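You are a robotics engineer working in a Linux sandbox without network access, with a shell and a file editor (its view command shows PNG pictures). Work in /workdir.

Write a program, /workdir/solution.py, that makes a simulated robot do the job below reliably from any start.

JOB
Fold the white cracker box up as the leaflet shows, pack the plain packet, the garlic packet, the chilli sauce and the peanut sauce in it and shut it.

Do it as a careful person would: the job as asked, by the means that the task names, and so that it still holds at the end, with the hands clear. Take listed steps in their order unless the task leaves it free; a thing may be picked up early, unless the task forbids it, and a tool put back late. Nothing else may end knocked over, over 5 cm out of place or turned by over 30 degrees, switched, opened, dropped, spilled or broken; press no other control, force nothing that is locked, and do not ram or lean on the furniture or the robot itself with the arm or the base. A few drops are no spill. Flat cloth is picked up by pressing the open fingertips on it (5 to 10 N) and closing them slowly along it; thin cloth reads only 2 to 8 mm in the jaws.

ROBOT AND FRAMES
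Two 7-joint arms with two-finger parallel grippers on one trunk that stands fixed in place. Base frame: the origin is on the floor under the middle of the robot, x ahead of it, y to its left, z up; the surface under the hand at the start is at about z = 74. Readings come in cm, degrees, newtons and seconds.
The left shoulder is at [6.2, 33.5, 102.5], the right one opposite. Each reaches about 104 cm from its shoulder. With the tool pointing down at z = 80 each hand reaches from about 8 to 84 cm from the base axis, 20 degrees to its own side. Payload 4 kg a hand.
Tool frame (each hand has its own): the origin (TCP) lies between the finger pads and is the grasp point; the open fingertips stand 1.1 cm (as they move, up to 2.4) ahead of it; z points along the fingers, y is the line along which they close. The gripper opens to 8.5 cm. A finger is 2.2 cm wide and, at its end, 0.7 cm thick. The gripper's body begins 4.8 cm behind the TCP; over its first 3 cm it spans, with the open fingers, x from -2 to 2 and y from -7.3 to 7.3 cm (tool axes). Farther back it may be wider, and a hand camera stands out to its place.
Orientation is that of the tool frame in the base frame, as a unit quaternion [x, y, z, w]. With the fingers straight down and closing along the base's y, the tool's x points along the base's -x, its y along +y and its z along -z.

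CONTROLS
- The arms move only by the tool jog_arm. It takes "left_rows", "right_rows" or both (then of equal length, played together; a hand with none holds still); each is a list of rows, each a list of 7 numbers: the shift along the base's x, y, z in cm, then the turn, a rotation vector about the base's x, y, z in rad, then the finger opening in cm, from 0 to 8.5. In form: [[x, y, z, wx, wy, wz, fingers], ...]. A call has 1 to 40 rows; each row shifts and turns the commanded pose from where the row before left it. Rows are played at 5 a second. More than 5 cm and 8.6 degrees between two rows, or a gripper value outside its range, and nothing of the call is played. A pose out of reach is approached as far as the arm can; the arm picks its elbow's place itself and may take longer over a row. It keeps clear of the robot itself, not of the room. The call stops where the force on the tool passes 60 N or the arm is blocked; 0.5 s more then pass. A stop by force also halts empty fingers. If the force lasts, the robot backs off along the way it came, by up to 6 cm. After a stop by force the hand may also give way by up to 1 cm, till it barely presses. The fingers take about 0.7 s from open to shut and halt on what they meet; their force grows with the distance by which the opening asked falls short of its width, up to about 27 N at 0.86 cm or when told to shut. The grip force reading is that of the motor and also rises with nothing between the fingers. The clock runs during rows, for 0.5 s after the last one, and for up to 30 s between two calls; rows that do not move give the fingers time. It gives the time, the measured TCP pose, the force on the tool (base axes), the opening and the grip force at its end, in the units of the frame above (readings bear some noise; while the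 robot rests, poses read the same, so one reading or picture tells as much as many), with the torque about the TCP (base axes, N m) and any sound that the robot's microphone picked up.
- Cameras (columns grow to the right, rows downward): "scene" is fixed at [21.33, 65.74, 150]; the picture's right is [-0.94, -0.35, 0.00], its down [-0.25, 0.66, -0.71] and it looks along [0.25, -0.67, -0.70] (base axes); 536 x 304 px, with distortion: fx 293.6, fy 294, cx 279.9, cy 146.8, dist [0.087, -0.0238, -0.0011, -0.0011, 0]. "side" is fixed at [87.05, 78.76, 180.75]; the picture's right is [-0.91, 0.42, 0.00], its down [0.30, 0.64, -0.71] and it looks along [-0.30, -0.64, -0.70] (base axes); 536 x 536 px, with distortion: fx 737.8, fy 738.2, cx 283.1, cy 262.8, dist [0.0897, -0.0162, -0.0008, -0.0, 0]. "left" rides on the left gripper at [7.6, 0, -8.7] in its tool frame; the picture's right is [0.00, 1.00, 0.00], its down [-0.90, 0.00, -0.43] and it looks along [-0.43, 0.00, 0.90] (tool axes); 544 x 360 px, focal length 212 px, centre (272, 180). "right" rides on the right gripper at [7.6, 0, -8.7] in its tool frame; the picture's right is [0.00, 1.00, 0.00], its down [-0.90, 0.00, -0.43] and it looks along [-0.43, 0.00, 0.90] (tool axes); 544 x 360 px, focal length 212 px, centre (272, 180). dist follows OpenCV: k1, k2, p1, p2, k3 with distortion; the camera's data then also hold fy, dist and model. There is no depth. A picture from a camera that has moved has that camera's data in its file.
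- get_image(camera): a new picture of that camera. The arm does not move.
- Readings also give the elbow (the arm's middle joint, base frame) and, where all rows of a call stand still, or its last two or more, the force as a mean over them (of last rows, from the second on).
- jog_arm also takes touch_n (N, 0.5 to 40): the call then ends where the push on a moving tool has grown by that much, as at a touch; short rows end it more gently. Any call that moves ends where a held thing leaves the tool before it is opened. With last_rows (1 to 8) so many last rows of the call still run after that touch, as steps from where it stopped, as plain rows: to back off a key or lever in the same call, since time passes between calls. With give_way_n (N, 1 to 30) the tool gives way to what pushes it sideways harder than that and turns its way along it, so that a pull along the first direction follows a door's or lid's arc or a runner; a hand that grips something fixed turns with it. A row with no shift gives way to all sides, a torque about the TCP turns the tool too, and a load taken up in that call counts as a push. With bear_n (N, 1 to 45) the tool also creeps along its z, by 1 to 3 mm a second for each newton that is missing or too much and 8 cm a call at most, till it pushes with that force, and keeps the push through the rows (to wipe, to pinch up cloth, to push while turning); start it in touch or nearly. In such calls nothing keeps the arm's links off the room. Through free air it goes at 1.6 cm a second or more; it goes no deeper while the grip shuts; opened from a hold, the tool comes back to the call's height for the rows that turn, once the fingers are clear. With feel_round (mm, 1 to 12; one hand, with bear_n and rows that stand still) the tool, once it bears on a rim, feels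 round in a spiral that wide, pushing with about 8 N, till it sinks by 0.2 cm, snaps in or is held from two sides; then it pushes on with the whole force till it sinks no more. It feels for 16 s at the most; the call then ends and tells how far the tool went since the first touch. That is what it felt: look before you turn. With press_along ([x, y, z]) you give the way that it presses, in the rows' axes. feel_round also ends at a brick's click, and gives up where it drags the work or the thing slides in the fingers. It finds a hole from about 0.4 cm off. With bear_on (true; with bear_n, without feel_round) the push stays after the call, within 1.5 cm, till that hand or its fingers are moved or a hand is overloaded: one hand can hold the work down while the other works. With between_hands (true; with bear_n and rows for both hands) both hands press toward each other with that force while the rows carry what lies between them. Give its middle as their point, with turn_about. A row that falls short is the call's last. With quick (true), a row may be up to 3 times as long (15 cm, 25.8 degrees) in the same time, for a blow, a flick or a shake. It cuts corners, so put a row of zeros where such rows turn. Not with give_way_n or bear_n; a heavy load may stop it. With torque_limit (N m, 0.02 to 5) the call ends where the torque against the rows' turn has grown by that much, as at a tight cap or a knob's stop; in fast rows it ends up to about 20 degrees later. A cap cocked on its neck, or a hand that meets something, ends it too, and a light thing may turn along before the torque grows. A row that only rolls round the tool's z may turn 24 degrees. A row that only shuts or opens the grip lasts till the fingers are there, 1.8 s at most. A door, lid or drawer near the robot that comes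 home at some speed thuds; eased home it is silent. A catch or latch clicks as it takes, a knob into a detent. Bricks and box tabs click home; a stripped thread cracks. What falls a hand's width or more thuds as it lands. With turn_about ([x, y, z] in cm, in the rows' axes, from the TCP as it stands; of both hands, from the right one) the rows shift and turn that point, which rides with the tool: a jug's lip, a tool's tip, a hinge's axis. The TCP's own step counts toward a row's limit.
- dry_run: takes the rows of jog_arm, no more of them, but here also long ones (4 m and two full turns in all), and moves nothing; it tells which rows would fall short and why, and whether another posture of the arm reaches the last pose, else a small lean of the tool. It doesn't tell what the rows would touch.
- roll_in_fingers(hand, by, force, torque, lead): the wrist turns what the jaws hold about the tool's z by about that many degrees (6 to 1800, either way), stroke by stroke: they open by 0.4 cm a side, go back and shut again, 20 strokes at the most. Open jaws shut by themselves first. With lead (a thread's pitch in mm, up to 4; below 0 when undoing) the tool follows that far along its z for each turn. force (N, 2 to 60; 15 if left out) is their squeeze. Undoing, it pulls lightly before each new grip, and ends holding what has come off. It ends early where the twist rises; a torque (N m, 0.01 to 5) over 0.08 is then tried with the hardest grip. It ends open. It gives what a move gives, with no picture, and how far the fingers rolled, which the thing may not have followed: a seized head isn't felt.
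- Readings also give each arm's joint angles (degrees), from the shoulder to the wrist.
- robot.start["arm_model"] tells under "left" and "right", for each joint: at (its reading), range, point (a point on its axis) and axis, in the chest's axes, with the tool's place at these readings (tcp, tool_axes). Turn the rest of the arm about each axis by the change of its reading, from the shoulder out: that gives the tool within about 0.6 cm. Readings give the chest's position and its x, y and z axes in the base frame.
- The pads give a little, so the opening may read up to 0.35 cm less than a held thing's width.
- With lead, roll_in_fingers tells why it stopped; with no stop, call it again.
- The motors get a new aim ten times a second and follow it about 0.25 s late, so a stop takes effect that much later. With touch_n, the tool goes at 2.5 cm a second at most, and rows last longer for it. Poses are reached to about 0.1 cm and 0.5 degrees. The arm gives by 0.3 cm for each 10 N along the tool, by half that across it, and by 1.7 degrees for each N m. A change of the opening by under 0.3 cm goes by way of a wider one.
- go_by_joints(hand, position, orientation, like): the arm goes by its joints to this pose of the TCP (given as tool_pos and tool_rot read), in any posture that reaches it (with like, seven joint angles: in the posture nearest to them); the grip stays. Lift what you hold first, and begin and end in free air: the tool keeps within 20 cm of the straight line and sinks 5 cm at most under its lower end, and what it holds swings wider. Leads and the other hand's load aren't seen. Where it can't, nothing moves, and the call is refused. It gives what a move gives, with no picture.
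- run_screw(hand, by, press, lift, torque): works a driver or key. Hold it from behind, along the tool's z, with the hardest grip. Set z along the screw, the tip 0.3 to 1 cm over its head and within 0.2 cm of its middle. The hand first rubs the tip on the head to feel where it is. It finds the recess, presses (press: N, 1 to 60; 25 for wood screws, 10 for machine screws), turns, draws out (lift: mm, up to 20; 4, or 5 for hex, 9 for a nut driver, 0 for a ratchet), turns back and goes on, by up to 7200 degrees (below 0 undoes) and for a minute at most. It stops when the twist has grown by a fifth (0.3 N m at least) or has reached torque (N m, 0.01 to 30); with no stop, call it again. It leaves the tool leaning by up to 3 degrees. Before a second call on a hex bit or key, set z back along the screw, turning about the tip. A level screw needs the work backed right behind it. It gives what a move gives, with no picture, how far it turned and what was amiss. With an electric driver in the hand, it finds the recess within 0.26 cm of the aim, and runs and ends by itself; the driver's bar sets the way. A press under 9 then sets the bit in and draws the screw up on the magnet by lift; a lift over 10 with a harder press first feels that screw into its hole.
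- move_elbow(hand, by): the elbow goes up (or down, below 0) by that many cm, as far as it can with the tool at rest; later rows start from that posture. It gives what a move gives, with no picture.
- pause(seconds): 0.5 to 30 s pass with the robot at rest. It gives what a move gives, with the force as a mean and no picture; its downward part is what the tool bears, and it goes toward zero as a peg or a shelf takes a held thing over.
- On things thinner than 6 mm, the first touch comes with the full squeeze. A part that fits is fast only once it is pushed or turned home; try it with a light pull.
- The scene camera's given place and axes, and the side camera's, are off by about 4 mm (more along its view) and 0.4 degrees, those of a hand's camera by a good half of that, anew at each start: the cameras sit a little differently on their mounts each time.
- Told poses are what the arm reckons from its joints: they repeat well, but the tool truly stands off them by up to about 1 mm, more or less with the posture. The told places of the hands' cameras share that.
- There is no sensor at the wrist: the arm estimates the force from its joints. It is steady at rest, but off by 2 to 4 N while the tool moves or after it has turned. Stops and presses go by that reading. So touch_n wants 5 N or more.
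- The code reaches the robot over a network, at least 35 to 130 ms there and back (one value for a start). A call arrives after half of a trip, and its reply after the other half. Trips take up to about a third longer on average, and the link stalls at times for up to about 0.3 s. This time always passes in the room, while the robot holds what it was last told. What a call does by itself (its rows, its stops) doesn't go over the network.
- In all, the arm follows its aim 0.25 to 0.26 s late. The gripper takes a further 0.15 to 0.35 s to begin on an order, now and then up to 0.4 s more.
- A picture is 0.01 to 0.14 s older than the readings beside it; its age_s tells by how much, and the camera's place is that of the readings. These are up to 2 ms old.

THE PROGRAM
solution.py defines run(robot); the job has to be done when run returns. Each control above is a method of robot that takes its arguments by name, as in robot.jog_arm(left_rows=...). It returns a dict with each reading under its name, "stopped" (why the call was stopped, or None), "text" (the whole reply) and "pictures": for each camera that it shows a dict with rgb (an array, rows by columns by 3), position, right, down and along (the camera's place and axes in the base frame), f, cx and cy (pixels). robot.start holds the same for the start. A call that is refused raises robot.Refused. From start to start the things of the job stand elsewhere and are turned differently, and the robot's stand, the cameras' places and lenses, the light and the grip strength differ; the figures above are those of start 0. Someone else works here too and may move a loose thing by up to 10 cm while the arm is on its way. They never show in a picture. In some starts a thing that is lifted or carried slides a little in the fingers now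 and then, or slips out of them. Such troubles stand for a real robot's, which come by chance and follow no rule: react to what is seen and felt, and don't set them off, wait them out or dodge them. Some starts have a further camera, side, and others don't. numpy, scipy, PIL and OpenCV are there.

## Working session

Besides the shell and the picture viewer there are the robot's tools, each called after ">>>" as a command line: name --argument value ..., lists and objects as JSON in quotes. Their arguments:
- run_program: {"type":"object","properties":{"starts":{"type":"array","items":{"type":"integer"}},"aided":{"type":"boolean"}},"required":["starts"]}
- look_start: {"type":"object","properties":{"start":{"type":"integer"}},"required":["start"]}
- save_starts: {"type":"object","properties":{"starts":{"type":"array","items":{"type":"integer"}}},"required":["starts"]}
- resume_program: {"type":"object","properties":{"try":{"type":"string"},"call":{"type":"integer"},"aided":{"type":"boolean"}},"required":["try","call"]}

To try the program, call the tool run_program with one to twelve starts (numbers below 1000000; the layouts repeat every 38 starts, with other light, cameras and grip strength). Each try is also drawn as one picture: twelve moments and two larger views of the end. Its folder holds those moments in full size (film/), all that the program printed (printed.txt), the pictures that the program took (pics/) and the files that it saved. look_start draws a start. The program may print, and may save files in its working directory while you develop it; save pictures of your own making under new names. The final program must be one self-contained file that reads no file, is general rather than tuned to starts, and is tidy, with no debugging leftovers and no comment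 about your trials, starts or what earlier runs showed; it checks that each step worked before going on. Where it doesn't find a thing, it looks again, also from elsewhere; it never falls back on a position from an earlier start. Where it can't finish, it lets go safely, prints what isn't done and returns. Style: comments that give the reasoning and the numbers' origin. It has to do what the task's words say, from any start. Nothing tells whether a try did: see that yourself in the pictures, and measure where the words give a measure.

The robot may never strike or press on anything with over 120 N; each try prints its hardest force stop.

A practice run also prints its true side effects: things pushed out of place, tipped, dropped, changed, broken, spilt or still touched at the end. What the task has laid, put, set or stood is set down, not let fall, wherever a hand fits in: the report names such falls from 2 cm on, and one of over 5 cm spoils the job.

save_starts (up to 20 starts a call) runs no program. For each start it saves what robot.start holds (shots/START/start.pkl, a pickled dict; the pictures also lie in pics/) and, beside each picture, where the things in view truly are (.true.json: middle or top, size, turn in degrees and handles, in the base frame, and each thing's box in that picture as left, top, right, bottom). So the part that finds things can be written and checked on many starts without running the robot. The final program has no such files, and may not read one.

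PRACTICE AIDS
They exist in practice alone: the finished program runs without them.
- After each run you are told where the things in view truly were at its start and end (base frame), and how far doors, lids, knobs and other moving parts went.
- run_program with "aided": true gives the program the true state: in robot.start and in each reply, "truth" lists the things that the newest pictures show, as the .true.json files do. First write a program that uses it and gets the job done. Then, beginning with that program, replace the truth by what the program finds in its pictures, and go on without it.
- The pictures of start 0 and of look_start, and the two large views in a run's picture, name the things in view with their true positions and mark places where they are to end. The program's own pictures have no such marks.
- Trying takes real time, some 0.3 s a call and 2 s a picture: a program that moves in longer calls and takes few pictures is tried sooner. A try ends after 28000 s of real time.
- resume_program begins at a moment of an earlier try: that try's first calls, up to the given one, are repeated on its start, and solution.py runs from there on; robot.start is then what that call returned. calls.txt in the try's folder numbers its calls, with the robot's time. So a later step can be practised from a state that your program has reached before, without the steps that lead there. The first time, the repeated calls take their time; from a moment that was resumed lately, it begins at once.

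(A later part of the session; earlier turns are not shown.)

>>> run_program --starts '[3833,3849,3912,3915,3952,3994,4035,4075,4117,4158,4198,4255]'

```text
start 3833: the program ran to its end; ended at 815 s after 373 calls; force stops 0; side effects: none; picture: runs/115_start3833/film.png
truly, at the start (base frame, cm): white cracker box middle [63.6, -1.2, 74.1], turned -4.0 degrees; plain packet middle [58.3, -31.1, 75.7], turned 25.0 degrees; white cracker box inside top [63.6, -1.0, 74.3], turned -4.0 degrees; garlic packet middle [70.8, -42.7, 75.7], turned 38.0 degrees; chilli sauce middle [73.8, -32.2, 75.7], turned -125.0 degrees; peanut sauce middle [76.2, -22.9, 75.7], turned 109.0 degrees; white cracker box left back ear middle [52.3, 10.1, 74.1], turned to 0.0 degrees (shut 90.0, open 0.0); white cracker box left lid wing middle [54.0, 20.5, 74.1], turned to 0.0 degrees (shut 90.0, open 0.0); white cracker box back wall middle [64.3, 9.4, 74.1], turned to -0.0 degrees (shut 90.0, open 0.0); white cracker box left side middle [51.6, -0.4, 74.1], turned to 0.0 degrees (shut 90.0, open 0.0); white cracker box lid middle [65.0, 19.4, 74.1], turned to 0.0 degrees (shut 90.0, open 0.0); slotted post middle [48.5, 39.2, 82.0], turned -90.0 degrees; white cracker box lid flap middle [65.7, 29.0, 74.1], turned to 0.0 degrees (shut 90.0, open 0.0); white cracker box left front ear middle [50.9, -11.1, 74.1], turned to -0.0 degrees (shut 90.0, open 0.0); white cracker box right back ear middle [76.4, 8.5, 74.1], turned to 0.0 degrees (shut 90.0, open 0.0); white cracker box inner wall middle [62.5, -17.2, 74.1], turned to 0.0 degrees (shut 90.0, open 0.0)
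truly, at the end (base frame, cm): white cracker box middle [49.1, -5.9, 74.1], turned -1.0 degrees; plain packet middle [46.1, -1.3, 76.0], turned 0.0 degrees; white cracker box inside top [49.1, -5.7, 74.3], turned -1.0 degrees; garlic packet middle [46.2, -8.3, 76.0], turned -1.0 degrees; chilli sauce middle [54.2, -2.0, 76.0], turned -115.0 degrees; peanut sauce middle [54.2, -8.5, 76.0], turned 108.0 degrees; white cracker box left lid wing middle [40.2, -5.4, 77.1], turned to 99.0 degrees (shut 90.0, open 0.0); white cracker box left side middle [39.4, -5.8, 76.6], turned to 90.2 degrees (shut 90.0, open 0.0); white cracker box left front ear middle [42.3, -13.7, 76.5], turned to 89.6 degrees (shut 90.0, open 0.0); white cracker box wall top middle [49.0, -13.7, 78.9], turned to 94.0 degrees (shut 90.0, open 0.0); white cracker box lid middle [49.1, -5.2, 78.9], turned to 92.8 degrees (shut 90.0, open 0.0); white cracker box lid flap middle [49.0, -12.9, 76.9], turned to 86.9 degrees (shut 90.0, open 0.0); white cracker box left back ear middle [42.2, 2.0, 76.5], turned to 89.4 degrees (shut 90.0, open 0.0); white cracker box inner wall middle [49.0, -13.3, 76.5], turned to 85.1 degrees (shut 90.0, open 0.0); white cracker box front wall middle [49.0, -14.1, 76.6], turned to 89.4 degrees (shut 90.0, open 0.0); white cracker box back wall middle [49.1, 2.4, 76.6], turned to 87.4 degrees (shut 90.0, open 0.0)
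truly, parts that move: white cracker box left back ear turns from 90 (shut) to 0 (open) degrees: 0 at the start, -78.9 to 154.1 on the way, 89.4 at the end; white cracker box left lid wing turns from 90 (shut) to 0 (open) degrees: 0 at the start, -0.3 to 172 on the way, 99 at the end; white cracker box back wall turns from 90 (shut) to 0 (open) degrees: -0 at the start, -0.2 to 90.5 on the way, 87.4 at the end; white cracker box left side turns from 90 (shut) to 0 (open) degrees: 0 at the start, 0 to 161.2 on the way, 90.2 at the end; white cracker box lid turns from 90 (shut) to 0 (open) degrees: 0 at the start, -2 to 92.8 on the way, 92.8 at the end; white cracker box lid flap turns from 90 (shut) to 0 (open) degrees: 0 at the start, 0 to 141.8 on the way, 86.9 at the end; white cracker box left front ear turns from 90 (shut) to 0 (open) degrees: -0 at the start, -78.9 to 145.8 on the way, 89.6 at the end; white cracker box right back ear turns from 90 (shut) to 0 (open) degrees: 0 at the start, -78.9 to 148.8 on the way, 84.3 at the end
The box is folded, packed and shut.

start 3849: the program ran to its end; ended at 861 s after 393 calls; force stops 0; side effects: none; picture: runs/115_start3849/film.png
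truly, at the start (base frame, cm): white cracker box middle [50.3, -0.6, 74.1], turned -14.0 degrees; plain packet middle [38.7, -26.4, 75.7], turned 77.0 degrees; white cracker box inside top [50.4, -0.4, 74.3], turned -14.0 degrees; garlic packet middle [43.8, -42.5, 75.7], turned -146.0 degrees; chilli sauce middle [72.1, -16.8, 75.7], turned -23.0 degrees; peanut sauce middle [56.9, -32.3, 75.7], turned -45.0 degrees; white cracker box left side middle [38.6, 2.3, 74.1], turned to 0.0 degrees (shut 90.0, open 0.0); white cracker box left front ear middle [36.1, -8.1, 74.1], turned to -0.0 degrees (shut 90.0, open 0.0); white cracker box left back ear middle [41.2, 12.5, 74.1], turned to 0.0 degrees (shut 90.0, open 0.0); white cracker box front wall middle [47.8, -10.8, 74.1], turned to -0.0 degrees (shut 90.0, open 0.0); white cracker box back wall middle [52.9, 9.7, 74.1], turned to -0.0 degrees (shut 90.0, open 0.0); white cracker box wall top middle [47.2, -13.5, 74.1], turned to -0.0 degrees (shut 90.0, open 0.0); white cracker box inner wall middle [46.5, -16.1, 74.1], turned to 0.0 degrees (shut 90.0, open 0.0); white cracker box left lid wing middle [44.6, 22.4, 74.1], turned to 0.0 degrees (shut 90.0, open 0.0); white cracker box right front ear middle [59.5, -13.9, 74.1], turned to -0.0 degrees (shut 90.0, open 0.0); white cracker box lid middle [55.3, 19.5, 74.1], turned to 0.0 degrees (shut 90.0, open 0.0)
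truly, at the end (base frame, cm): white cracker box middle [48.7, -4.9, 74.1], turned 0.0 degrees; white cracker box inside top [48.7, -4.7, 74.3], turned 0.0 degrees; garlic packet middle [46.2, -7.8, 76.0], turned -179.0 degrees; chilli sauce middle [53.8, -1.1, 76.0], turned -24.0 degrees; peanut sauce middle [53.8, -7.7, 76.0], turned -45.0 degrees; white cracker box left lid wing middle [39.8, -4.5, 77.2], turned to 99.0 degrees (shut 90.0, open 0.0); white cracker box left side middle [39.0, -4.9, 76.6], turned to 90.1 degrees (shut 90.0, open 0.0); white cracker box left front ear middle [42.0, -12.7, 76.5], turned to 89.6 degrees (shut 90.0, open 0.0); white cracker box wall top middle [48.7, -12.7, 78.9], turned to 92.1 degrees (shut 90.0, open 0.0); white cracker box lid middle [48.7, -4.1, 79.0], turned to 91.9 degrees (shut 90.0, open 0.0); white cracker box lid flap middle [48.7, -11.9, 77.2], turned to 87.6 degrees (shut 90.0, open 0.0); white cracker box inner wall middle [48.7, -12.3, 76.6], turned to 87.0 degrees (shut 90.0, open 0.0); white cracker box left back ear middle [41.7, 3.0, 76.5], turned to 89.4 degrees (shut 90.0, open 0.0); white cracker box front wall middle [48.7, -13.0, 76.6], turned to 89.4 degrees (shut 90.0, open 0.0); white cracker box back wall middle [48.7, 3.4, 76.6], turned to 87.4 degrees (shut 90.0, open 0.0); white cracker box right front ear middle [55.4, -12.7, 76.5], turned to 89.6 degrees (shut 90.0, open 0.0)
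truly, parts that move: white cracker box left side turns from 90 (shut) to 0 (open) degrees: 0 at the start, 0 to 161.5 on the way, 90.1 at the end; white cracker box left front ear turns from 90 (shut) to 0 (open) degrees: -0 at the start, -78.9 to 143.4 on the way, 89.6 at the end; white cracker box left back ear turns from 90 (shut) to 0 (open) degrees: 0 at the start, -78.9 to 152.6 on the way, 89.4 at the end; white cracker box front wall turns from 90 (shut) to 0 (open) degrees: -0 at the start, -0.1 to 90.8 on the way, 89.4 at the end; white cracker box back wall turns from 90 (shut) to 0 (open) degrees: -0 at the start, -0.3 to 90.5 on the way, 87.4 at the end; white cracker box wall top turns from 90 (shut) to 0 (open) degrees: -0 at the start, -0 to 98.3 on the way, 92.1 at the end; white cracker box inner wall turns from 90 (shut) to 0 (open) degrees: 0 at the start, -1.5 to 108.8 on the way, 87 at the end; white cracker box left lid wing turns from 90 (shut) to 0 (open) degrees: 0 at the start, 0 to 172 on the way, 99 at the end
Could not raise the front wall: the front wall did not come up.
The box is folded, packed and shut.

start 3912: the program ran to its end; ended at 786 s after 377 calls; force stops 0; side effects: none; picture: runs/115_start3912/film.png
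truly, at the start (base frame, cm): white cracker box middle [57.2, -1.6, 74.1], turned -16.0 degrees; plain packet middle [53.0, -47.1, 75.7], turned 46.0 degrees; white cracker box inside top [57.3, -1.5, 74.3], turned -16.0 degrees; garlic packet middle [53.7, -33.3, 75.7], turned 75.0 degrees; chilli sauce middle [44.8, -25.3, 75.7], turned -165.0 degrees; peanut sauce middle [62.5, -31.6, 75.7], turned -6.0 degrees; white cracker box left side middle [45.6, 1.7, 74.1], turned to 0.0 degrees (shut 90.0, open 0.0); white cracker box left front ear middle [42.7, -8.7, 74.1], turned to -0.0 degrees (shut 90.0, open 0.0); white cracker box left back ear middle [48.5, 11.8, 74.1], turned to 0.0 degrees (shut 90.0, open 0.0); white cracker box inner wall middle [52.9, -17.0, 74.1], turned to 0.0 degrees (shut 90.0, open 0.0); white cracker box front wall middle [54.3, -11.8, 74.1], turned to -0.0 degrees (shut 90.0, open 0.0); white cracker box back wall middle [60.1, 8.6, 74.1], turned to -0.0 degrees (shut 90.0, open 0.0); white cracker box left lid wing middle [52.3, 21.5, 74.1], turned to 0.0 degrees (shut 90.0, open 0.0); white cracker box wall top middle [53.6, -14.4, 74.1], turned to -0.0 degrees (shut 90.0, open 0.0); slotted post middle [43.5, 34.2, 82.0], turned -90.0 degrees; white cracker box lid middle [62.8, 18.2, 74.1], turned to 0.0 degrees (shut 90.0, open 0.0)
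truly, at the end (base frame, cm): white cracker box middle [46.6, -11.2, 74.1], turned 2.0 degrees; plain packet middle [44.1, -7.1, 76.0], turned 2.0 degrees; white cracker box inside top [46.6, -11.0, 74.3], turned 2.0 degrees; garlic packet middle [43.9, -14.1, 76.0], turned 2.0 degrees; chilli sauce middle [51.7, -7.2, 76.0], turned -165.0 degrees; peanut sauce middle [51.7, -13.9, 76.0], turned -5.0 degrees; white cracker box left lid wing middle [37.7, -11.0, 77.0], turned to 99.3 degrees (shut 90.0, open 0.0); white cracker box left side middle [36.9, -11.4, 76.6], turned to 90.4 degrees (shut 90.0, open 0.0); white cracker box left front ear middle [40.1, -19.2, 76.5], turned to 89.6 degrees (shut 90.0, open 0.0); white cracker box wall top middle [46.8, -19.0, 78.9], turned to 92.4 degrees (shut 90.0, open 0.0); white cracker box lid middle [46.5, -10.5, 78.8], turned to 93.4 degrees (shut 90.0, open 0.0); white cracker box lid flap middle [46.8, -18.2, 76.7], turned to 86.3 degrees (shut 90.0, open 0.0); white cracker box left back ear middle [39.4, -3.5, 76.5], turned to 89.4 degrees (shut 90.0, open 0.0); white cracker box inner wall middle [46.8, -18.7, 76.6], turned to 86.8 degrees (shut 90.0, open 0.0); white cracker box front wall middle [46.8, -19.4, 76.6], turned to 89.4 degrees (shut 90.0, open 0.0); white cracker box back wall middle [46.3, -2.9, 76.6], turned to 87.5 degrees (shut 90.0, open 0.0)
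truly, parts that move: white cracker box left side turns from 90 (shut) to 0 (open) degrees: 0 at the start, 0 to 161.2 on the way, 90.4 at the end; white cracker box left front ear turns from 90 (shut) to 0 (open) degrees: -0 at the start, -78.8 to 141.5 on the way, 89.6 at the end; white cracker box left back ear turns from 90 (shut) to 0 (open) degrees: 0 at the start, -78.9 to 153.6 on the way, 89.4 at the end; white cracker box inner wall turns from 90 (shut) to 0 (open) degrees: 0 at the start, 0 to 109 on the way, 86.8 at the end; white cracker box front wall turns from 90 (shut) to 0 (open) degrees: -0 at the start, -0 to 91.4 on the way, 89.4 at the end; white cracker box back wall turns from 90 (shut) to 0 (open) degrees: -0 at the start, -0.3 to 90.5 on the way, 87.5 at the end; white cracker box left lid wing turns from 90 (shut) to 0 (open) degrees: 0 at the start, 0 to 172 on the way, 99.3 at the end; white cracker box wall top turns from 90 (shut) to 0 (open) degrees: -0 at the start, -0 to 98.1 on the way, 92.4 at the end
Could not fold the near front ear in: the ear has caught on something.
The box is folded, packed and shut.

start 3915: the program ran to its end; ended at 957 s after 405 calls; force stops 0; side effects: none; picture: runs/115_start3915/film.png
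truly, at the start (base frame, cm): white cracker box middle [53.1, 47.2, 74.1], turned 47.0 degrees; plain packet middle [59.7, 15.2, 75.7], turned 112.0 degrees; white cracker box inside top [53.0, 47.3, 74.3], turned 47.0 degrees; garlic packet middle [66.6, 23.0, 75.7], turned 159.0 degrees; chilli sauce middle [75.0, 29.6, 75.7], turned 59.0 degrees; peanut sauce middle [86.5, 25.0, 75.7], turned 102.0 degrees; white cracker box back wall middle [45.4, 54.5, 74.1], turned to -0.0 degrees (shut 90.0, open 0.0); white cracker box left back ear middle [37.2, 45.7, 74.1], turned to 0.0 degrees (shut 90.0, open 0.0); white cracker box lid middle [38.1, 61.4, 74.1], turned to 0.0 degrees (shut 90.0, open 0.0); white cracker box left lid wing middle [30.3, 53.6, 74.1], turned to 0.0 degrees (shut 90.0, open 0.0); white cracker box left side middle [44.8, 38.4, 74.1], turned to 0.0 degrees (shut 90.0, open 0.0); white cracker box right back ear middle [53.7, 63.2, 74.1], turned to 0.0 degrees (shut 90.0, open 0.0); white cracker box right lid wing middle [45.5, 69.6, 74.1], turned to 0.0 degrees (shut 90.0, open 0.0); white cracker box left front ear middle [52.6, 31.1, 74.1], turned to -0.0 degrees (shut 90.0, open 0.0); white cracker box lid flap middle [31.1, 68.0, 74.1], turned to 0.0 degrees (shut 90.0, open 0.0); white cracker box right side middle [61.4, 56.0, 74.1], turned to 0.0 degrees (shut 90.0, open 0.0)
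truly, at the end (base frame, cm): white cracker box middle [45.5, 32.1, 74.1], turned -14.0 degrees; plain packet middle [44.0, 36.8, 76.0], turned -13.0 degrees; white cracker box inside top [45.6, 32.3, 74.3], turned -14.0 degrees; garlic packet middle [42.4, 30.1, 76.0], turned 166.0 degrees; chilli sauce middle [51.5, 35.1, 76.0], turned 60.0 degrees; peanut sauce middle [50.5, 28.4, 76.0], turned 104.0 degrees; white cracker box left front ear middle [37.1, 26.1, 76.5], turned to 89.6 degrees (shut 90.0, open 0.0); white cracker box left lid wing middle [37.0, 34.6, 77.1], turned to 99.1 degrees (shut 90.0, open 0.0); white cracker box left side middle [36.1, 34.4, 76.6], turned to 90.1 degrees (shut 90.0, open 0.0); white cracker box wall top middle [43.7, 24.5, 78.9], turned to 94.2 degrees (shut 90.0, open 0.0); white cracker box lid flap middle [43.9, 25.3, 76.9], turned to 86.8 degrees (shut 90.0, open 0.0); white cracker box front wall middle [43.6, 24.2, 76.6], turned to 89.4 degrees (shut 90.0, open 0.0); white cracker box inner wall middle [43.8, 24.9, 76.5], turned to 84.9 degrees (shut 90.0, open 0.0); white cracker box lid middle [45.7, 32.8, 78.9], turned to 92.8 degrees (shut 90.0, open 0.0); white cracker box back wall middle [47.5, 40.2, 76.6], turned to 87.4 degrees (shut 90.0, open 0.0); white cracker box left back ear middle [40.6, 41.4, 76.5], turned to 89.4 degrees (shut 90.0, open 0.0)
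truly, parts that move: white cracker box back wall turns from 90 (shut) to 0 (open) degrees: -0 at the start, -0.5 to 90.5 on the way, 87.4 at the end; white cracker box left back ear turns from 90 (shut) to 0 (open) degrees: 0 at the start, -78.9 to 155.3 on the way, 89.4 at the end; white cracker box lid turns from 90 (shut) to 0 (open) degrees: 0 at the start, -2 to 92.8 on the way, 92.8 at the end; white cracker box left lid wing turns from 90 (shut) to 0 (open) degrees: 0 at the start, 0 to 172 on the way, 99.1 at the end; white cracker box left side turns from 90 (shut) to 0 (open) degrees: 0 at the start, 0 to 161.3 on the way, 90.1 at the end; white cracker box right back ear turns from 90 (shut) to 0 (open) degrees: 0 at the start, -78.9 to 151.2 on the way, 89.4 at the end; white cracker box right lid wing turns from 90 (shut) to 0 (open) degrees: 0 at the start, 0 to 172 on the way, 100.8 at the end; white cracker box left front ear turns from 90 (shut) to 0 (open) degrees: -0 at the start, -78.9 to 143.4 on the way, 89.6 at the end
The box is folded, packed and shut.

start 3952: the program ran to its end; ended at 783 s after 358 calls; force stops 0; side effects: none; picture: runs/115_start3952/film.png
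truly, at the start (base frame, cm): white cracker box middle [42.6, 1.0, 74.1], turned 7.0 degrees; plain packet middle [37.1, -39.3, 75.7], turned -35.0 degrees; white cracker box inside top [42.6, 1.2, 74.3], turned 7.0 degrees; garlic packet middle [51.4, -29.9, 75.7], turned 180.0 degrees; chilli sauce middle [38.8, -28.4, 75.7], turned 44.0 degrees; peanut sauce middle [59.7, -17.4, 75.7], turned 169.0 degrees; white cracker box left side middle [30.6, -0.6, 74.1], turned to -0.0 degrees (shut 90.0, open 0.0); white cracker box front wall middle [44.0, -9.5, 74.1], turned to -0.0 degrees (shut 90.0, open 0.0); white cracker box back wall middle [41.2, 11.5, 74.1], turned to -0.0 degrees (shut 90.0, open 0.0); white cracker box left front ear middle [32.0, -11.2, 74.1], turned to -0.0 degrees (shut 90.0, open 0.0); white cracker box left back ear middle [29.3, 9.9, 74.1], turned to 0.0 degrees (shut 90.0, open 0.0); white cracker box wall top middle [44.3, -12.2, 74.1], turned to -0.0 degrees (shut 90.0, open 0.0); white cracker box inner wall middle [44.7, -14.9, 74.1], turned to -0.0 degrees (shut 90.0, open 0.0); white cracker box right side middle [54.6, 2.5, 74.1], turned to 0.0 degrees (shut 90.0, open 0.0); white cracker box right front ear middle [55.9, -8.1, 74.1], turned to -0.0 degrees (shut 90.0, open 0.0); white cracker box right back ear middle [53.2, 13.0, 74.1], turned to 0.0 degrees (shut 90.0, open 0.0)
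truly, at the end (base frame, cm): white cracker box middle [50.5, -4.9, 74.1], turned 4.0 degrees; plain packet middle [47.6, -0.5, 76.0], turned 3.0 degrees; white cracker box inside top [50.5, -4.7, 74.3], turned 4.0 degrees; garlic packet middle [48.0, -7.4, 76.0], turned -176.0 degrees; chilli sauce middle [55.1, -0.5, 76.0], turned 50.0 degrees; peanut sauce middle [56.2, -7.0, 76.0], turned -157.0 degrees; white cracker box left lid wing middle [41.6, -5.1, 77.1], turned to 99.1 degrees (shut 90.0, open 0.0); white cracker box left side middle [40.9, -5.6, 76.6], turned to 90.2 degrees (shut 90.0, open 0.0); white cracker box left front ear middle [44.3, -13.2, 76.5], turned to 89.6 degrees (shut 90.0, open 0.0); white cracker box wall top middle [51.0, -12.7, 78.9], turned to 94.0 degrees (shut 90.0, open 0.0); white cracker box lid middle [50.4, -4.2, 78.9], turned to 93.0 degrees (shut 90.0, open 0.0); white cracker box lid flap middle [51.0, -11.9, 76.9], turned to 86.6 degrees (shut 90.0, open 0.0); white cracker box left back ear middle [43.0, 2.4, 76.5], turned to 89.4 degrees (shut 90.0, open 0.0); white cracker box inner wall middle [51.0, -12.3, 76.5], turned to 85.1 degrees (shut 90.0, open 0.0); white cracker box front wall middle [51.1, -13.1, 76.6], turned to 89.4 degrees (shut 90.0, open 0.0); white cracker box back wall middle [49.9, 3.4, 76.6], turned to 87.5 degrees (shut 90.0, open 0.0)
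truly, parts that move: white cracker box left side turns from 90 (shut) to 0 (open) degrees: -0 at the start, -0 to 161.2 on the way, 90.2 at the end; white cracker box front wall turns from 90 (shut) to 0 (open) degrees: -0 at the start, -0 to 90.7 on the way, 89.4 at the end; white cracker box back wall turns from 90 (shut) to 0 (open) degrees: -0 at the start, -0.2 to 90.5 on the way, 87.5 at the end; white cracker box left front ear turns from 90 (shut) to 0 (open) degrees: -0 at the start, -78.8 to 145.2 on the way, 89.6 at the end; white cracker box left back ear turns from 90 (shut) to 0 (open) degrees: 0 at the start, -78.9 to 149.5 on the way, 89.4 at the end; white cracker box wall top turns from 90 (shut) to 0 (open) degrees: -0 at the start, -0 to 98.2 on the way, 94 at the end; white cracker box inner wall turns from 90 (shut) to 0 (open) degrees: -0 at the start, -0 to 108.9 on the way, 85.1 at the end; white cracker box right side turns from 90 (shut) to 0 (open) degrees: 0 at the start, 0 to 161.3 on the way, 90.2 at the end
The box is folded, packed and shut.

start 3994: the program ran to its end; ended at 787 s after 373 calls; force stops 0; side effects: none; picture: runs/115_start3994/film.png
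truly, at the start (base frame, cm): white cracker box middle [49.1, -3.9, 74.1], turned 10.0 degrees; plain packet middle [36.9, -46.8, 75.7], turned -80.0 degrees; white cracker box inside top [49.1, -3.7, 74.3], turned 10.0 degrees; garlic packet middle [40.2, -33.3, 75.7], turned 155.0 degrees; chilli sauce middle [48.5, -43.7, 75.7], turned 94.0 degrees; peanut sauce middle [63.6, -44.4, 75.7], turned -20.0 degrees; white cracker box right side middle [61.0, -1.8, 74.1], turned to 0.0 degrees (shut 90.0, open 0.0); white cracker box back wall middle [47.3, 6.6, 74.1], turned to -0.0 degrees (shut 90.0, open 0.0); white cracker box right back ear middle [59.2, 8.6, 74.1], turned to 0.0 degrees (shut 90.0, open 0.0); white cracker box front wall middle [50.9, -14.3, 74.1], turned to -0.0 degrees (shut 90.0, open 0.0); white cracker box right front ear middle [62.8, -12.4, 74.1], turned to -0.0 degrees (shut 90.0, open 0.0); white cracker box wall top middle [51.4, -17.0, 74.1], turned to -0.0 degrees (shut 90.0, open 0.0); leaflet middle [77.5, -16.5, 87.3], turned -93.0 degrees; white cracker box left side middle [37.2, -5.9, 74.1], turned to 0.0 degrees (shut 90.0, open 0.0); white cracker box inner wall middle [51.9, -19.6, 74.1], turned to 0.0 degrees (shut 90.0, open 0.0); white cracker box left back ear middle [35.5, 4.5, 74.1], turned to 0.0 degrees (shut 90.0, open 0.0)
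truly, at the end (base frame, cm): white cracker box middle [45.5, -10.2, 74.1], turned 1.0 degrees; plain packet middle [42.7, -6.0, 76.0], turned 1.0 degrees; white cracker box inside top [45.5, -10.0, 74.3], turned 1.0 degrees; garlic packet middle [43.0, -12.9, 76.0], turned -179.0 degrees; chilli sauce middle [50.5, -6.4, 76.0], turned 35.0 degrees; white cracker box left lid wing middle [36.6, -9.9, 77.1], turned to 98.5 degrees (shut 90.0, open 0.0); white cracker box left side middle [35.9, -10.4, 76.6], turned to 90.2 degrees (shut 90.0, open 0.0); white cracker box wall top middle [45.7, -18.0, 78.9], turned to 92.3 degrees (shut 90.0, open 0.0); white cracker box lid middle [45.5, -9.5, 78.9], turned to 92.6 degrees (shut 90.0, open 0.0); white cracker box lid flap middle [45.7, -17.2, 77.0], turned to 87.0 degrees (shut 90.0, open 0.0); white cracker box left back ear middle [38.5, -2.5, 76.5], turned to 89.4 degrees (shut 90.0, open 0.0); white cracker box inner wall middle [45.7, -17.7, 76.6], turned to 86.9 degrees (shut 90.0, open 0.0); white cracker box front wall middle [45.7, -18.4, 76.6], turned to 89.4 degrees (shut 90.0, open 0.0); white cracker box back wall middle [45.4, -1.9, 76.6], turned to 87.4 degrees (shut 90.0, open 0.0); white cracker box right front ear middle [52.4, -17.9, 76.5], turned to 89.6 degrees (shut 90.0, open 0.0); white cracker box right back ear middle [52.3, -2.2, 76.5], turned to 89.4 degrees (shut 90.0, open 0.0)
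truly, parts that move: white cracker box right side turns from 90 (shut) to 0 (open) degrees: 0 at the start, 0 to 161.2 on the way, 90.4 at the end; white cracker box back wall turns from 90 (shut) to 0 (open) degrees: -0 at the start, -0.3 to 90.5 on the way, 87.4 at the end; white cracker box right back ear turns from 90 (shut) to 0 (open) degrees: 0 at the start, -78.8 to 151.1 on the way, 89.4 at the end; white cracker box front wall turns from 90 (shut) to 0 (open) degrees: -0 at the start, -0 to 90.9 on the way, 89.4 at the end; white cracker box right front ear turns from 90 (shut) to 0 (open) degrees: -0 at the start, -78.8 to 141.1 on the way, 89.6 at the end; white cracker box wall top turns from 90 (shut) to 0 (open) degrees: -0 at the start, -0 to 98 on the way, 92.3 at the end; white cracker box left side turns from 90 (shut) to 0 (open) degrees: 0 at the start, 0 to 161.2 on the way, 90.2 at the end; white cracker box inner wall turns from 90 (shut) to 0 (open) degrees: 0 at the start, 0 to 108.9 on the way, 86.9 at the end
The box is folded, packed and shut.

start 4035: the program ran to its end; ended at 791 s after 374 calls; force stops 0; side effects: none; picture: runs/115_start4035/film.png
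truly, at the start (base frame, cm): white cracker box middle [45.6, -4.6, 74.1], turned 0.0 degrees; plain packet middle [35.3, -30.5, 75.7], turned -83.0 degrees; white cracker box inside top [45.6, -4.4, 74.3], turned 0.0 degrees; garlic packet middle [67.6, -37.6, 75.7], turned 12.0 degrees; chilli sauce middle [47.7, -29.3, 75.7], turned 129.0 degrees; peanut sauce middle [51.8, -37.8, 75.7], turned -55.0 degrees; white cracker box back wall middle [45.6, 6.0, 74.1], turned to -0.0 degrees (shut 90.0, open 0.0); white cracker box right back ear middle [57.6, 6.0, 74.1], turned to 0.0 degrees (shut 90.0, open 0.0); white cracker box right side middle [57.7, -4.5, 74.1], turned to 0.0 degrees (shut 90.0, open 0.0); white cracker box left back ear middle [33.5, 5.8, 74.1], turned to 0.0 degrees (shut 90.0, open 0.0); white cracker box left side middle [33.6, -4.7, 74.1], turned to 0.0 degrees (shut 90.0, open 0.0); white cracker box lid middle [45.5, 16.0, 74.1], turned to 0.0 degrees (shut 90.0, open 0.0); white cracker box front wall middle [45.7, -15.2, 74.1], turned to -0.0 degrees (shut 90.0, open 0.0); white cracker box right lid wing middle [56.5, 16.4, 74.1], turned to 0.0 degrees (shut 90.0, open 0.0); white cracker box left lid wing middle [34.4, 16.3, 74.1], turned to 0.0 degrees (shut 90.0, open 0.0); white cracker box wall top middle [45.8, -17.9, 74.1], turned to -0.0 degrees (shut 90.0, open 0.0)
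truly, at the end (base frame, cm): white cracker box middle [48.9, -5.1, 74.1], turned -1.0 degrees; plain packet middle [46.5, -0.8, 76.0], turned -1.0 degrees; white cracker box inside top [48.9, -5.0, 74.3], turned -1.0 degrees; garlic packet middle [46.6, -7.7, 76.0], turned 0.0 degrees; chilli sauce middle [54.2, -1.3, 76.0], turned 130.0 degrees; peanut sauce middle [54.0, -8.0, 76.0], turned -116.0 degrees; white cracker box left lid wing middle [40.0, -4.6, 77.1], turned to 97.4 degrees (shut 90.0, open 0.0); white cracker box left side middle [39.3, -5.0, 76.6], turned to 90.4 degrees (shut 90.0, open 0.0); white cracker box left front ear middle [42.1, -12.9, 76.5], turned to 89.6 degrees (shut 90.0, open 0.0); white cracker box wall top middle [48.8, -13.0, 78.9], turned to 93.3 degrees (shut 90.0, open 0.0); white cracker box lid middle [48.9, -4.4, 78.9], turned to 92.7 degrees (shut 90.0, open 0.0); white cracker box lid flap middle [48.8, -12.2, 77.0], turned to 87.0 degrees (shut 90.0, open 0.0); white cracker box left back ear middle [42.1, 2.8, 76.5], turned to 89.4 degrees (shut 90.0, open 0.0); white cracker box inner wall middle [48.8, -12.6, 76.6], turned to 85.8 degrees (shut 90.0, open 0.0); white cracker box front wall middle [48.8, -13.3, 76.6], turned to 89.4 degrees (shut 90.0, open 0.0); white cracker box back wall middle [49.0, 3.1, 76.6], turned to 87.4 degrees (shut 90.0, open 0.0)
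truly, parts that move: white cracker box back wall turns from 90 (shut) to 0 (open) degrees: -0 at the start, -0.2 to 90.5 on the way, 87.4 at the end; white cracker box right back ear turns from 90 (shut) to 0 (open) degrees: 0 at the start, -78.9 to 152.8 on the way, 88.3 at the end; white cracker box right side turns from 90 (shut) to 0 (open) degrees: 0 at the start, 0 to 161.2 on the way, 90.4 at the end; white cracker box left back ear turns from 90 (shut) to 0 (open) degrees: 0 at the start, -78.9 to 152.1 on the way, 89.4 at the end; white cracker box left side turns from 90 (shut) to 0 (open) degrees: 0 at the start, 0 to 161.2 on the way, 90.4 at the end; white cracker box lid turns from 90 (shut) to 0 (open) degrees: 0 at the start, -1.6 to 92.7 on the way, 92.7 at the end; white cracker box front wall turns from 90 (shut) to 0 (open) degrees: -0 at the start, -0 to 91 on the way, 89.4 at the end; white cracker box right lid wing turns from 90 (shut) to 0 (open) degrees: 0 at the start, 0 to 172 on the way, 100.6 at the end
The box is folded, packed and shut.

start 4075: the program ran to its end; ended at 773 s after 360 calls; force stops 0; side effects: none; picture: runs/115_start4075/film.png
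truly, at the start (base frame, cm): white cracker box middle [47.7, -4.5, 74.1], turned -5.0 degrees; plain packet middle [44.3, -34.2, 75.7], turned 94.0 degrees; white cracker box inside top [47.7, -4.3, 74.3], turned -5.0 degrees; garlic packet middle [60.1, -45.1, 75.7], turned 98.0 degrees; chilli sauce middle [55.9, -33.4, 75.7], turned -143.0 degrees; peanut sauce middle [69.4, -22.8, 75.7], turned -67.0 degrees; white cracker box left side middle [35.7, -3.4, 74.1], turned to 0.0 degrees (shut 90.0, open 0.0); white cracker box left back ear middle [36.6, 7.1, 74.1], turned to 0.0 degrees (shut 90.0, open 0.0); white cracker box back wall middle [48.6, 6.1, 74.1], turned to -0.0 degrees (shut 90.0, open 0.0); white cracker box left front ear middle [34.7, -14.1, 74.1], turned to -0.0 degrees (shut 90.0, open 0.0); white cracker box front wall middle [46.8, -15.0, 74.1], turned to -0.0 degrees (shut 90.0, open 0.0); white cracker box left lid wing middle [38.5, 17.3, 74.1], turned to 0.0 degrees (shut 90.0, open 0.0); white cracker box wall top middle [46.5, -17.7, 74.1], turned to -0.0 degrees (shut 90.0, open 0.0); white cracker box lid middle [49.5, 16.1, 74.1], turned to 0.0 degrees (shut 90.0, open 0.0); white cracker box inner wall middle [46.3, -20.4, 74.1], turned to 0.0 degrees (shut 90.0, open 0.0); white cracker box right side middle [59.7, -5.5, 74.1], turned to 0.0 degrees (shut 90.0, open 0.0)
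truly, at the end (base frame, cm): white cracker box middle [45.9, -11.8, 74.1], turned 0.0 degrees; plain packet middle [43.4, -7.7, 76.0], turned -180.0 degrees; white cracker box inside top [45.9, -11.6, 74.3], turned 0.0 degrees; garlic packet middle [43.4, -14.5, 76.0], turned 0.0 degrees; chilli sauce middle [51.0, -8.1, 76.0], turned -142.0 degrees; peanut sauce middle [51.1, -14.7, 76.0], turned -66.0 degrees; white cracker box left lid wing middle [37.0, -11.4, 77.0], turned to 99.9 degrees (shut 90.0, open 0.0); white cracker box left side middle [36.3, -11.8, 76.6], turned to 90.5 degrees (shut 90.0, open 0.0); white cracker box left front ear middle [39.2, -19.6, 76.5], turned to 89.6 degrees (shut 90.0, open 0.0); white cracker box wall top middle [45.9, -19.6, 78.9], turned to 92.2 degrees (shut 90.0, open 0.0); white cracker box lid middle [45.9, -11.1, 78.8], turned to 93.4 degrees (shut 90.0, open 0.0); white cracker box lid flap middle [45.9, -18.8, 76.7], turned to 86.3 degrees (shut 90.0, open 0.0); white cracker box inner wall middle [45.9, -19.2, 76.6], turned to 87.0 degrees (shut 90.0, open 0.0); white cracker box left back ear middle [39.0, -3.9, 76.5], turned to 89.4 degrees (shut 90.0, open 0.0); white cracker box front wall middle [45.9, -20.0, 76.6], turned to 89.4 degrees (shut 90.0, open 0.0); white cracker box back wall middle [45.9, -3.5, 76.6], turned to 87.5 degrees (shut 90.0, open 0.0)
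truly, parts that move: white cracker box left side turns from 90 (shut) to 0 (open) degrees: 0 at the start, 0 to 161.3 on the way, 90.5 at the end; white cracker box left back ear turns from 90 (shut) to 0 (open) degrees: 0 at the start, -78.9 to 153.3 on the way, 89.4 at the end; white cracker box back wall turns from 90 (shut) to 0 (open) degrees: -0 at the start, -0.3 to 90.5 on the way, 87.5 at the end; white cracker box left front ear turns from 90 (shut) to 0 (open) degrees: -0 at the start, -78.8 to 140.1 on the way, 89.6 at the end; white cracker box front wall turns from 90 (shut) to 0 (open) degrees: -0 at the start, -0 to 91.2 on the way, 89.4 at the end; white cracker box left lid wing turns from 90 (shut) to 0 (open) degrees: 0 at the start, 0 to 172 on the way, 99.9 at the end; white cracker box wall top turns from 90 (shut) to 0 (open) degrees: -0 at the start, -0 to 97.5 on the way, 92.2 at the end; white cracker box lid turns from 90 (shut) to 0 (open) degrees: 0 at the start, -10 to 93.4 on the way, 93.4 at the end
The box is folded, packed and shut.

start 4117: the program ran to its end; ended at 776 s after 366 calls; force stops 0; side effects: none; picture: runs/115_start4117/film.png
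truly, at the start (base frame, cm): white cracker box middle [52.7, -6.6, 74.1], turned -8.0 degrees; plain packet middle [51.8, -43.8, 75.7], turned 66.0 degrees; white cracker box inside top [52.8, -6.4, 74.3], turned -8.0 degrees; garlic packet middle [54.7, -30.4, 75.7], turned 11.0 degrees; chilli sauce middle [65.7, -44.9, 75.7], turned -35.0 degrees; peanut sauce middle [40.3, -28.1, 75.7], turned 135.0 degrees; white cracker box left side middle [40.8, -4.9, 74.1], turned to 0.0 degrees (shut 90.0, open 0.0); white cracker box left back ear middle [42.3, 5.5, 74.1], turned to 0.0 degrees (shut 90.0, open 0.0); white cracker box left front ear middle [39.3, -15.5, 74.1], turned to -0.0 degrees (shut 90.0, open 0.0); white cracker box back wall middle [54.2, 3.9, 74.1], turned to -0.0 degrees (shut 90.0, open 0.0); white cracker box front wall middle [51.3, -17.0, 74.1], turned to -0.0 degrees (shut 90.0, open 0.0); white cracker box left lid wing middle [44.7, 15.7, 74.1], turned to 0.0 degrees (shut 90.0, open 0.0); white cracker box wall top middle [50.9, -19.8, 74.1], turned to -0.0 degrees (shut 90.0, open 0.0); white cracker box inner wall middle [50.5, -22.4, 74.1], turned to 0.0 degrees (shut 90.0, open 0.0); white cracker box lid middle [55.6, 13.9, 74.1], turned to 0.0 degrees (shut 90.0, open 0.0); white cracker box right side middle [64.7, -8.3, 74.1], turned to 0.0 degrees (shut 90.0, open 0.0)
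truly, at the end (base frame, cm): white cracker box middle [46.3, -9.9, 74.1], turned 0.0 degrees; plain packet middle [43.7, -6.0, 76.0], turned 1.0 degrees; white cracker box inside top [46.3, -9.7, 74.3], turned 0.0 degrees; garlic packet middle [43.8, -12.7, 76.0], turned 0.0 degrees; chilli sauce middle [51.4, -6.1, 76.0], turned -109.0 degrees; peanut sauce middle [51.4, -12.7, 76.0], turned 136.0 degrees; white cracker box left lid wing middle [37.3, -9.5, 77.1], turned to 97.7 degrees (shut 90.0, open 0.0); white cracker box left side middle [36.7, -9.9, 76.6], turned to 90.2 degrees (shut 90.0, open 0.0); white cracker box left front ear middle [39.6, -17.8, 76.5], turned to 89.6 degrees (shut 90.0, open 0.0); white cracker box wall top middle [46.4, -17.7, 78.9], turned to 92.4 degrees (shut 90.0, open 0.0); white cracker box lid middle [46.3, -9.2, 78.9], turned to 92.6 degrees (shut 90.0, open 0.0); white cracker box lid flap middle [46.4, -16.9, 77.0], turned to 87.0 degrees (shut 90.0, open 0.0); white cracker box left back ear middle [39.3, -2.1, 76.5], turned to 89.4 degrees (shut 90.0, open 0.0); white cracker box inner wall middle [46.4, -17.3, 76.6], turned to 86.7 degrees (shut 90.0, open 0.0); white cracker box front wall middle [46.4, -18.1, 76.6], turned to 89.4 degrees (shut 90.0, open 0.0); white cracker box back wall middle [46.2, -1.6, 76.6], turned to 87.4 degrees (shut 90.0, open 0.0)
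truly, parts that move: white cracker box left side turns from 90 (shut) to 0 (open) degrees: 0 at the start, 0 to 161.3 on the way, 90.2 at the end; white cracker box left back ear turns from 90 (shut) to 0 (open) degrees: 0 at the start, -78.9 to 150.5 on the way, 89.4 at the end; white cracker box left front ear turns from 90 (shut) to 0 (open) degrees: -0 at the start, -78.9 to 142.5 on the way, 89.6 at the end; white cracker box back wall turns from 90 (shut) to 0 (open) degrees: -0 at the start, -0.2 to 90.5 on the way, 87.4 at the end; white cracker box front wall turns from 90 (shut) to 0 (open) degrees: -0 at the start, -0 to 90.9 on the way, 89.4 at the end; white cracker box left lid wing turns from 90 (shut) to 0 (open) degrees: 0 at the start, 0 to 172 on the way, 97.7 at the end; white cracker box wall top turns from 90 (shut) to 0 (open) degrees: -0 at the start, -0 to 97.9 on the way, 92.4 at the end; white cracker box inner wall turns from 90 (shut) to 0 (open) degrees: 0 at the start, 0 to 108.8 on the way, 86.7 at the end
The box is folded, packed and shut.

start 4158: the program ran to its end; ended at 787 s after 364 calls; force stops 0; side effects: none; picture: runs/115_start4158/film.png
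truly, at the start (base frame, cm): white cracker box middle [60.7, -2.5, 74.1], turned 8.0 degrees; plain packet middle [54.1, -40.6, 75.7], turned -23.0 degrees; white cracker box inside top [60.7, -2.3, 74.3], turned 8.0 degrees; garlic packet middle [67.3, -41.9, 75.7], turned 44.0 degrees; chilli sauce middle [61.5, -28.2, 75.7], turned -65.0 degrees; peanut sauce middle [78.3, -27.8, 75.7], turned 39.0 degrees; white cracker box left back ear middle [47.4, 6.3, 74.1], turned to 0.0 degrees (shut 90.0, open 0.0); white cracker box left side middle [48.8, -4.1, 74.1], turned to 0.0 degrees (shut 90.0, open 0.0); white cracker box left lid wing middle [46.9, 16.8, 74.1], turned to 0.0 degrees (shut 90.0, open 0.0); white cracker box left front ear middle [50.2, -14.7, 74.1], turned to -0.0 degrees (shut 90.0, open 0.0); white cracker box back wall middle [59.3, 8.0, 74.1], turned to -0.0 degrees (shut 90.0, open 0.0); white cracker box lid middle [57.9, 18.0, 74.1], turned to 0.0 degrees (shut 90.0, open 0.0); white cracker box front wall middle [62.1, -12.9, 74.1], turned to -0.0 degrees (shut 90.0, open 0.0); white cracker box inner wall middle [62.9, -18.3, 74.1], turned to 0.0 degrees (shut 90.0, open 0.0); white cracker box wall top middle [62.5, -15.6, 74.1], turned to -0.0 degrees (shut 90.0, open 0.0)
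truly, at the end (base frame, cm): white cracker box middle [54.2, -5.5, 74.1], turned 5.0 degrees; plain packet middle [51.1, -1.6, 76.0], turned 5.0 degrees; white cracker box inside top [54.2, -5.3, 74.3], turned 5.0 degrees; garlic packet middle [51.8, -8.3, 76.0], turned 5.0 degrees; chilli sauce middle [59.1, -1.1, 76.0], turned -61.0 degrees; peanut sauce middle [59.7, -7.8, 76.0], turned 44.0 degrees; white cracker box left lid wing middle [45.3, -5.8, 77.1], turned to 98.2 degrees (shut 90.0, open 0.0); white cracker box left side middle [44.6, -6.3, 76.6], turned to 89.9 degrees (shut 90.0, open 0.0); white cracker box left front ear middle [48.2, -13.8, 76.6], turned to 89.6 degrees (shut 90.0, open 0.0); white cracker box wall top middle [54.9, -13.3, 78.9], turned to 92.5 degrees (shut 90.0, open 0.0); white cracker box lid middle [54.2, -4.8, 78.9], turned to 92.8 degrees (shut 90.0, open 0.0); white cracker box lid flap middle [54.8, -12.5, 76.9], turned to 86.8 degrees (shut 90.0, open 0.0); white cracker box left back ear middle [46.7, 1.8, 76.5], turned to 89.4 degrees (shut 90.0, open 0.0); white cracker box inner wall middle [54.9, -12.9, 76.6], turned to 86.7 degrees (shut 90.0, open 0.0); white cracker box front wall middle [54.9, -13.6, 76.6], turned to 89.4 degrees (shut 90.0, open 0.0); white cracker box back wall middle [53.6, 2.8, 76.6], turned to 87.4 degrees (shut 90.0, open 0.0)
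truly, parts that move: white cracker box left back ear turns from 90 (shut) to 0 (open) degrees: 0 at the start, -78.9 to 155.5 on the way, 89.4 at the end; white cracker box left side turns from 90 (shut) to 0 (open) degrees: 0 at the start, 0 to 161.3 on the way, 89.9 at the end; white cracker box left lid wing turns from 90 (shut) to 0 (open) degrees: 0 at the start, -0.2 to 172 on the way, 98.2 at the end; white cracker box left front ear turns from 90 (shut) to 0 (open) degrees: -0 at the start, -78.9 to 146.3 on the way, 89.6 at the end; white cracker box back wall turns from 90 (shut) to 0 (open) degrees: -0 at the start, -0.3 to 90.5 on the way, 87.4 at the end; white cracker box lid turns from 90 (shut) to 0 (open) degrees: 0 at the start, -2.8 to 92.8 on the way, 92.8 at the end; white cracker box front wall turns from 90 (shut) to 0 (open) degrees: -0 at the start, -0 to 90.7 on the way, 89.4 at the end; white cracker box inner wall turns from 90 (shut) to 0 (open) degrees: 0 at the start, 0 to 108.8 on the way, 86.7 at the end
The box is folded, packed and shut.

start 4198: the program ran to its end; ended at 811 s after 396 calls; force stops 0; side effects: none; picture: runs/115_start4198/film.png
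truly, at the start (base frame, cm): white cracker box middle [42.9, -4.2, 74.1], turned -10.0 degrees; plain packet middle [40.5, -39.6, 75.7], turned -12.0 degrees; white cracker box inside top [42.9, -4.0, 74.3], turned -10.0 degrees; garlic packet middle [40.4, -30.2, 75.7], turned -25.0 degrees; chilli sauce middle [51.2, -43.6, 75.7], turned 12.0 degrees; peanut sauce middle [63.1, -26.0, 75.7], turned -139.0 degrees; white cracker box left side middle [31.0, -2.0, 74.1], turned to 0.0 degrees (shut 90.0, open 0.0); white cracker box left back ear middle [32.9, 8.3, 74.1], turned to 0.0 degrees (shut 90.0, open 0.0); white cracker box back wall middle [44.8, 6.2, 74.1], turned to -0.0 degrees (shut 90.0, open 0.0); white cracker box front wall middle [41.0, -14.6, 74.1], turned to -0.0 degrees (shut 90.0, open 0.0); white cracker box left front ear middle [29.1, -12.6, 74.1], turned to -0.0 degrees (shut 90.0, open 0.0); white cracker box left lid wing middle [35.7, 18.4, 74.1], turned to 0.0 degrees (shut 90.0, open 0.0); white cracker box lid middle [46.6, 16.1, 74.1], turned to 0.0 degrees (shut 90.0, open 0.0); white cracker box wall top middle [40.5, -17.3, 74.1], turned to -0.0 degrees (shut 90.0, open 0.0); white cracker box right side middle [54.8, -6.3, 74.1], turned to 0.0 degrees (shut 90.0, open 0.0); white cracker box right back ear middle [56.6, 4.1, 74.1], turned to 0.0 degrees (shut 90.0, open 0.0)
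truly, at the end (base frame, cm): white cracker box middle [49.6, -5.2, 74.1], turned 1.0 degrees; plain packet middle [46.8, -1.1, 76.0], turned 1.0 degrees; white cracker box inside top [49.6, -5.0, 74.3], turned 1.0 degrees; garlic packet middle [47.1, -8.1, 76.0], turned 2.0 degrees; chilli sauce middle [54.4, -1.1, 76.0], turned 10.0 degrees; peanut sauce middle [54.7, -7.9, 76.0], turned -137.0 degrees; white cracker box left lid wing middle [40.7, -5.0, 77.1], turned to 99.1 degrees (shut 90.0, open 0.0); white cracker box left side middle [40.0, -5.4, 76.6], turned to 90.5 degrees (shut 90.0, open 0.0); white cracker box left front ear middle [43.1, -13.2, 76.5], turned to 89.6 degrees (shut 90.0, open 0.0); white cracker box wall top middle [49.8, -13.0, 78.9], turned to 92.1 degrees (shut 90.0, open 0.0); white cracker box lid middle [49.6, -4.5, 78.9], turned to 92.9 degrees (shut 90.0, open 0.0); white cracker box lid flap middle [49.8, -12.2, 76.9], turned to 86.7 degrees (shut 90.0, open 0.0); white cracker box inner wall middle [49.8, -12.7, 76.6], turned to 87.1 degrees (shut 90.0, open 0.0); white cracker box left back ear middle [42.5, 2.5, 76.5], turned to 89.4 degrees (shut 90.0, open 0.0); white cracker box front wall middle [49.8, -13.4, 76.6], turned to 89.4 degrees (shut 90.0, open 0.0); white cracker box back wall middle [49.4, 3.1, 76.6], turned to 87.4 degrees (shut 90.0, open 0.0)
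truly, parts that move: white cracker box left side turns from 90 (shut) to 0 (open) degrees: 0 at the start, 0 to 161.3 on the way, 90.5 at the end; white cracker box left back ear turns from 90 (shut) to 0 (open) degrees: 0 at the start, -78.9 to 153.5 on the way, 89.4 at the end; white cracker box back wall turns from 90 (shut) to 0 (open) degrees: -0 at the start, -0.2 to 90.5 on the way, 87.4 at the end; white cracker box front wall turns from 90 (shut) to 0 (open) degrees: -0 at the start, -0 to 91.2 on the way, 89.4 at the end; white cracker box left front ear turns from 90 (shut) to 0 (open) degrees: -0 at the start, -78.9 to 141.3 on the way, 89.6 at the end; white cracker box left lid wing turns from 90 (shut) to 0 (open) degrees: 0 at the start, 0 to 172 on the way, 99.1 at the end; white cracker box lid turns from 90 (shut) to 0 (open) degrees: 0 at the start, -12.9 to 92.9 on the way, 92.9 at the end; white cracker box wall top turns from 90 (shut) to 0 (open) degrees: -0 at the start, -0 to 98.3 on the way, 92.1 at the end
Could not pack the chilli sauce: a move of the right hand ended early: stopped in row 14 (right hand): the held thing left the tool; the commanded pose is now the measured one.
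The box is folded, packed and shut.

start 4255: the program ran to its end; ended at 776 s after 373 calls; force stops 0; side effects: none; picture: runs/115_start4255/film.png
truly, at the start (base frame, cm): white cracker box middle [49.8, -3.7, 74.1], turned 8.0 degrees; plain packet middle [37.6, -33.5, 75.7], turned -94.0 degrees; white cracker box inside top [49.8, -3.6, 74.3], turned 8.0 degrees; garlic packet middle [54.3, -34.0, 75.7], turned -110.0 degrees; chilli sauce middle [63.2, -27.4, 75.7], turned 97.0 degrees; peanut sauce middle [64.6, -35.7, 75.7], turned 148.0 degrees; white cracker box back wall middle [48.4, 6.7, 74.1], turned to -0.0 degrees (shut 90.0, open 0.0); white cracker box right back ear middle [60.4, 8.3, 74.1], turned to 0.0 degrees (shut 90.0, open 0.0); white cracker box lid middle [47.1, 16.7, 74.1], turned to 0.0 degrees (shut 90.0, open 0.0); white cracker box right lid wing middle [58.0, 18.5, 74.1], turned to 0.0 degrees (shut 90.0, open 0.0); white cracker box right side middle [61.8, -2.2, 74.1], turned to 0.0 degrees (shut 90.0, open 0.0); leaflet middle [78.7, 3.7, 87.3], turned -83.0 degrees; white cracker box left back ear middle [36.5, 5.1, 74.1], turned to 0.0 degrees (shut 90.0, open 0.0); white cracker box inner wall middle [52.0, -19.6, 74.1], turned to 0.0 degrees (shut 90.0, open 0.0); white cracker box left lid wing middle [36.1, 15.5, 74.1], turned to 0.0 degrees (shut 90.0, open 0.0); white cracker box left side middle [37.9, -5.3, 74.1], turned to 0.0 degrees (shut 90.0, open 0.0)
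truly, at the end (base frame, cm): white cracker box middle [46.4, -7.9, 74.1], turned 0.0 degrees; plain packet middle [43.3, -4.0, 76.0], turned 0.0 degrees; white cracker box inside top [46.4, -7.7, 74.3], turned 0.0 degrees; garlic packet middle [43.7, -10.7, 76.0], turned -180.0 degrees; chilli sauce middle [51.4, -4.2, 76.0], turned 98.0 degrees; peanut sauce middle [51.5, -10.8, 76.0], turned 148.0 degrees; white cracker box left lid wing middle [37.4, -7.5, 77.1], turned to 97.8 degrees (shut 90.0, open 0.0); white cracker box left side middle [36.7, -7.9, 76.6], turned to 90.0 degrees (shut 90.0, open 0.0); white cracker box left front ear middle [39.7, -15.7, 76.6], turned to 89.6 degrees (shut 90.0, open 0.0); white cracker box wall top middle [46.4, -15.7, 78.9], turned to 92.3 degrees (shut 90.0, open 0.0); white cracker box lid middle [46.4, -7.2, 78.9], turned to 92.9 degrees (shut 90.0, open 0.0); white cracker box lid flap middle [46.4, -14.9, 76.9], turned to 86.8 degrees (shut 90.0, open 0.0); white cracker box left back ear middle [39.4, -0.1, 76.5], turned to 89.4 degrees (shut 90.0, open 0.0); white cracker box inner wall middle [46.4, -15.3, 76.6], turned to 86.9 degrees (shut 90.0, open 0.0); white cracker box front wall middle [46.4, -16.0, 76.6], turned to 89.4 degrees (shut 90.0, open 0.0); white cracker box back wall middle [46.3, 0.4, 76.6], turned to 87.4 degrees (shut 90.0, open 0.0)
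truly, parts that move: white cracker box back wall turns from 90 (shut) to 0 (open) degrees: -0 at the start, -0.3 to 90.5 on the way, 87.4 at the end; white cracker box right back ear turns from 90 (shut) to 0 (open) degrees: 0 at the start, -78.9 to 150.2 on the way, 86.4 at the end; white cracker box lid turns from 90 (shut) to 0 (open) degrees: 0 at the start, -6 to 92.9 on the way, 92.9 at the end; white cracker box right lid wing turns from 90 (shut) to 0 (open) degrees: 0 at the start, 0 to 172 on the way, 100.6 at the end; white cracker box right side turns from 90 (shut) to 0 (open) degrees: 0 at the start, 0 to 161.2 on the way, 89.9 at the end; white cracker box left back ear turns from 90 (shut) to 0 (open) degrees: 0 at the start, -78.9 to 153.9 on the way, 89.4 at the end; white cracker box inner wall turns from 90 (shut) to 0 (open) degrees: 0 at the start, 0 to 108.7 on the way, 86.9 at the end; white cracker box left lid wing turns from 90 (shut) to 0 (open) degrees: 0 at the start, 0 to 172 on the way, 97.8 at the end
The box is folded, packed and shut.
```

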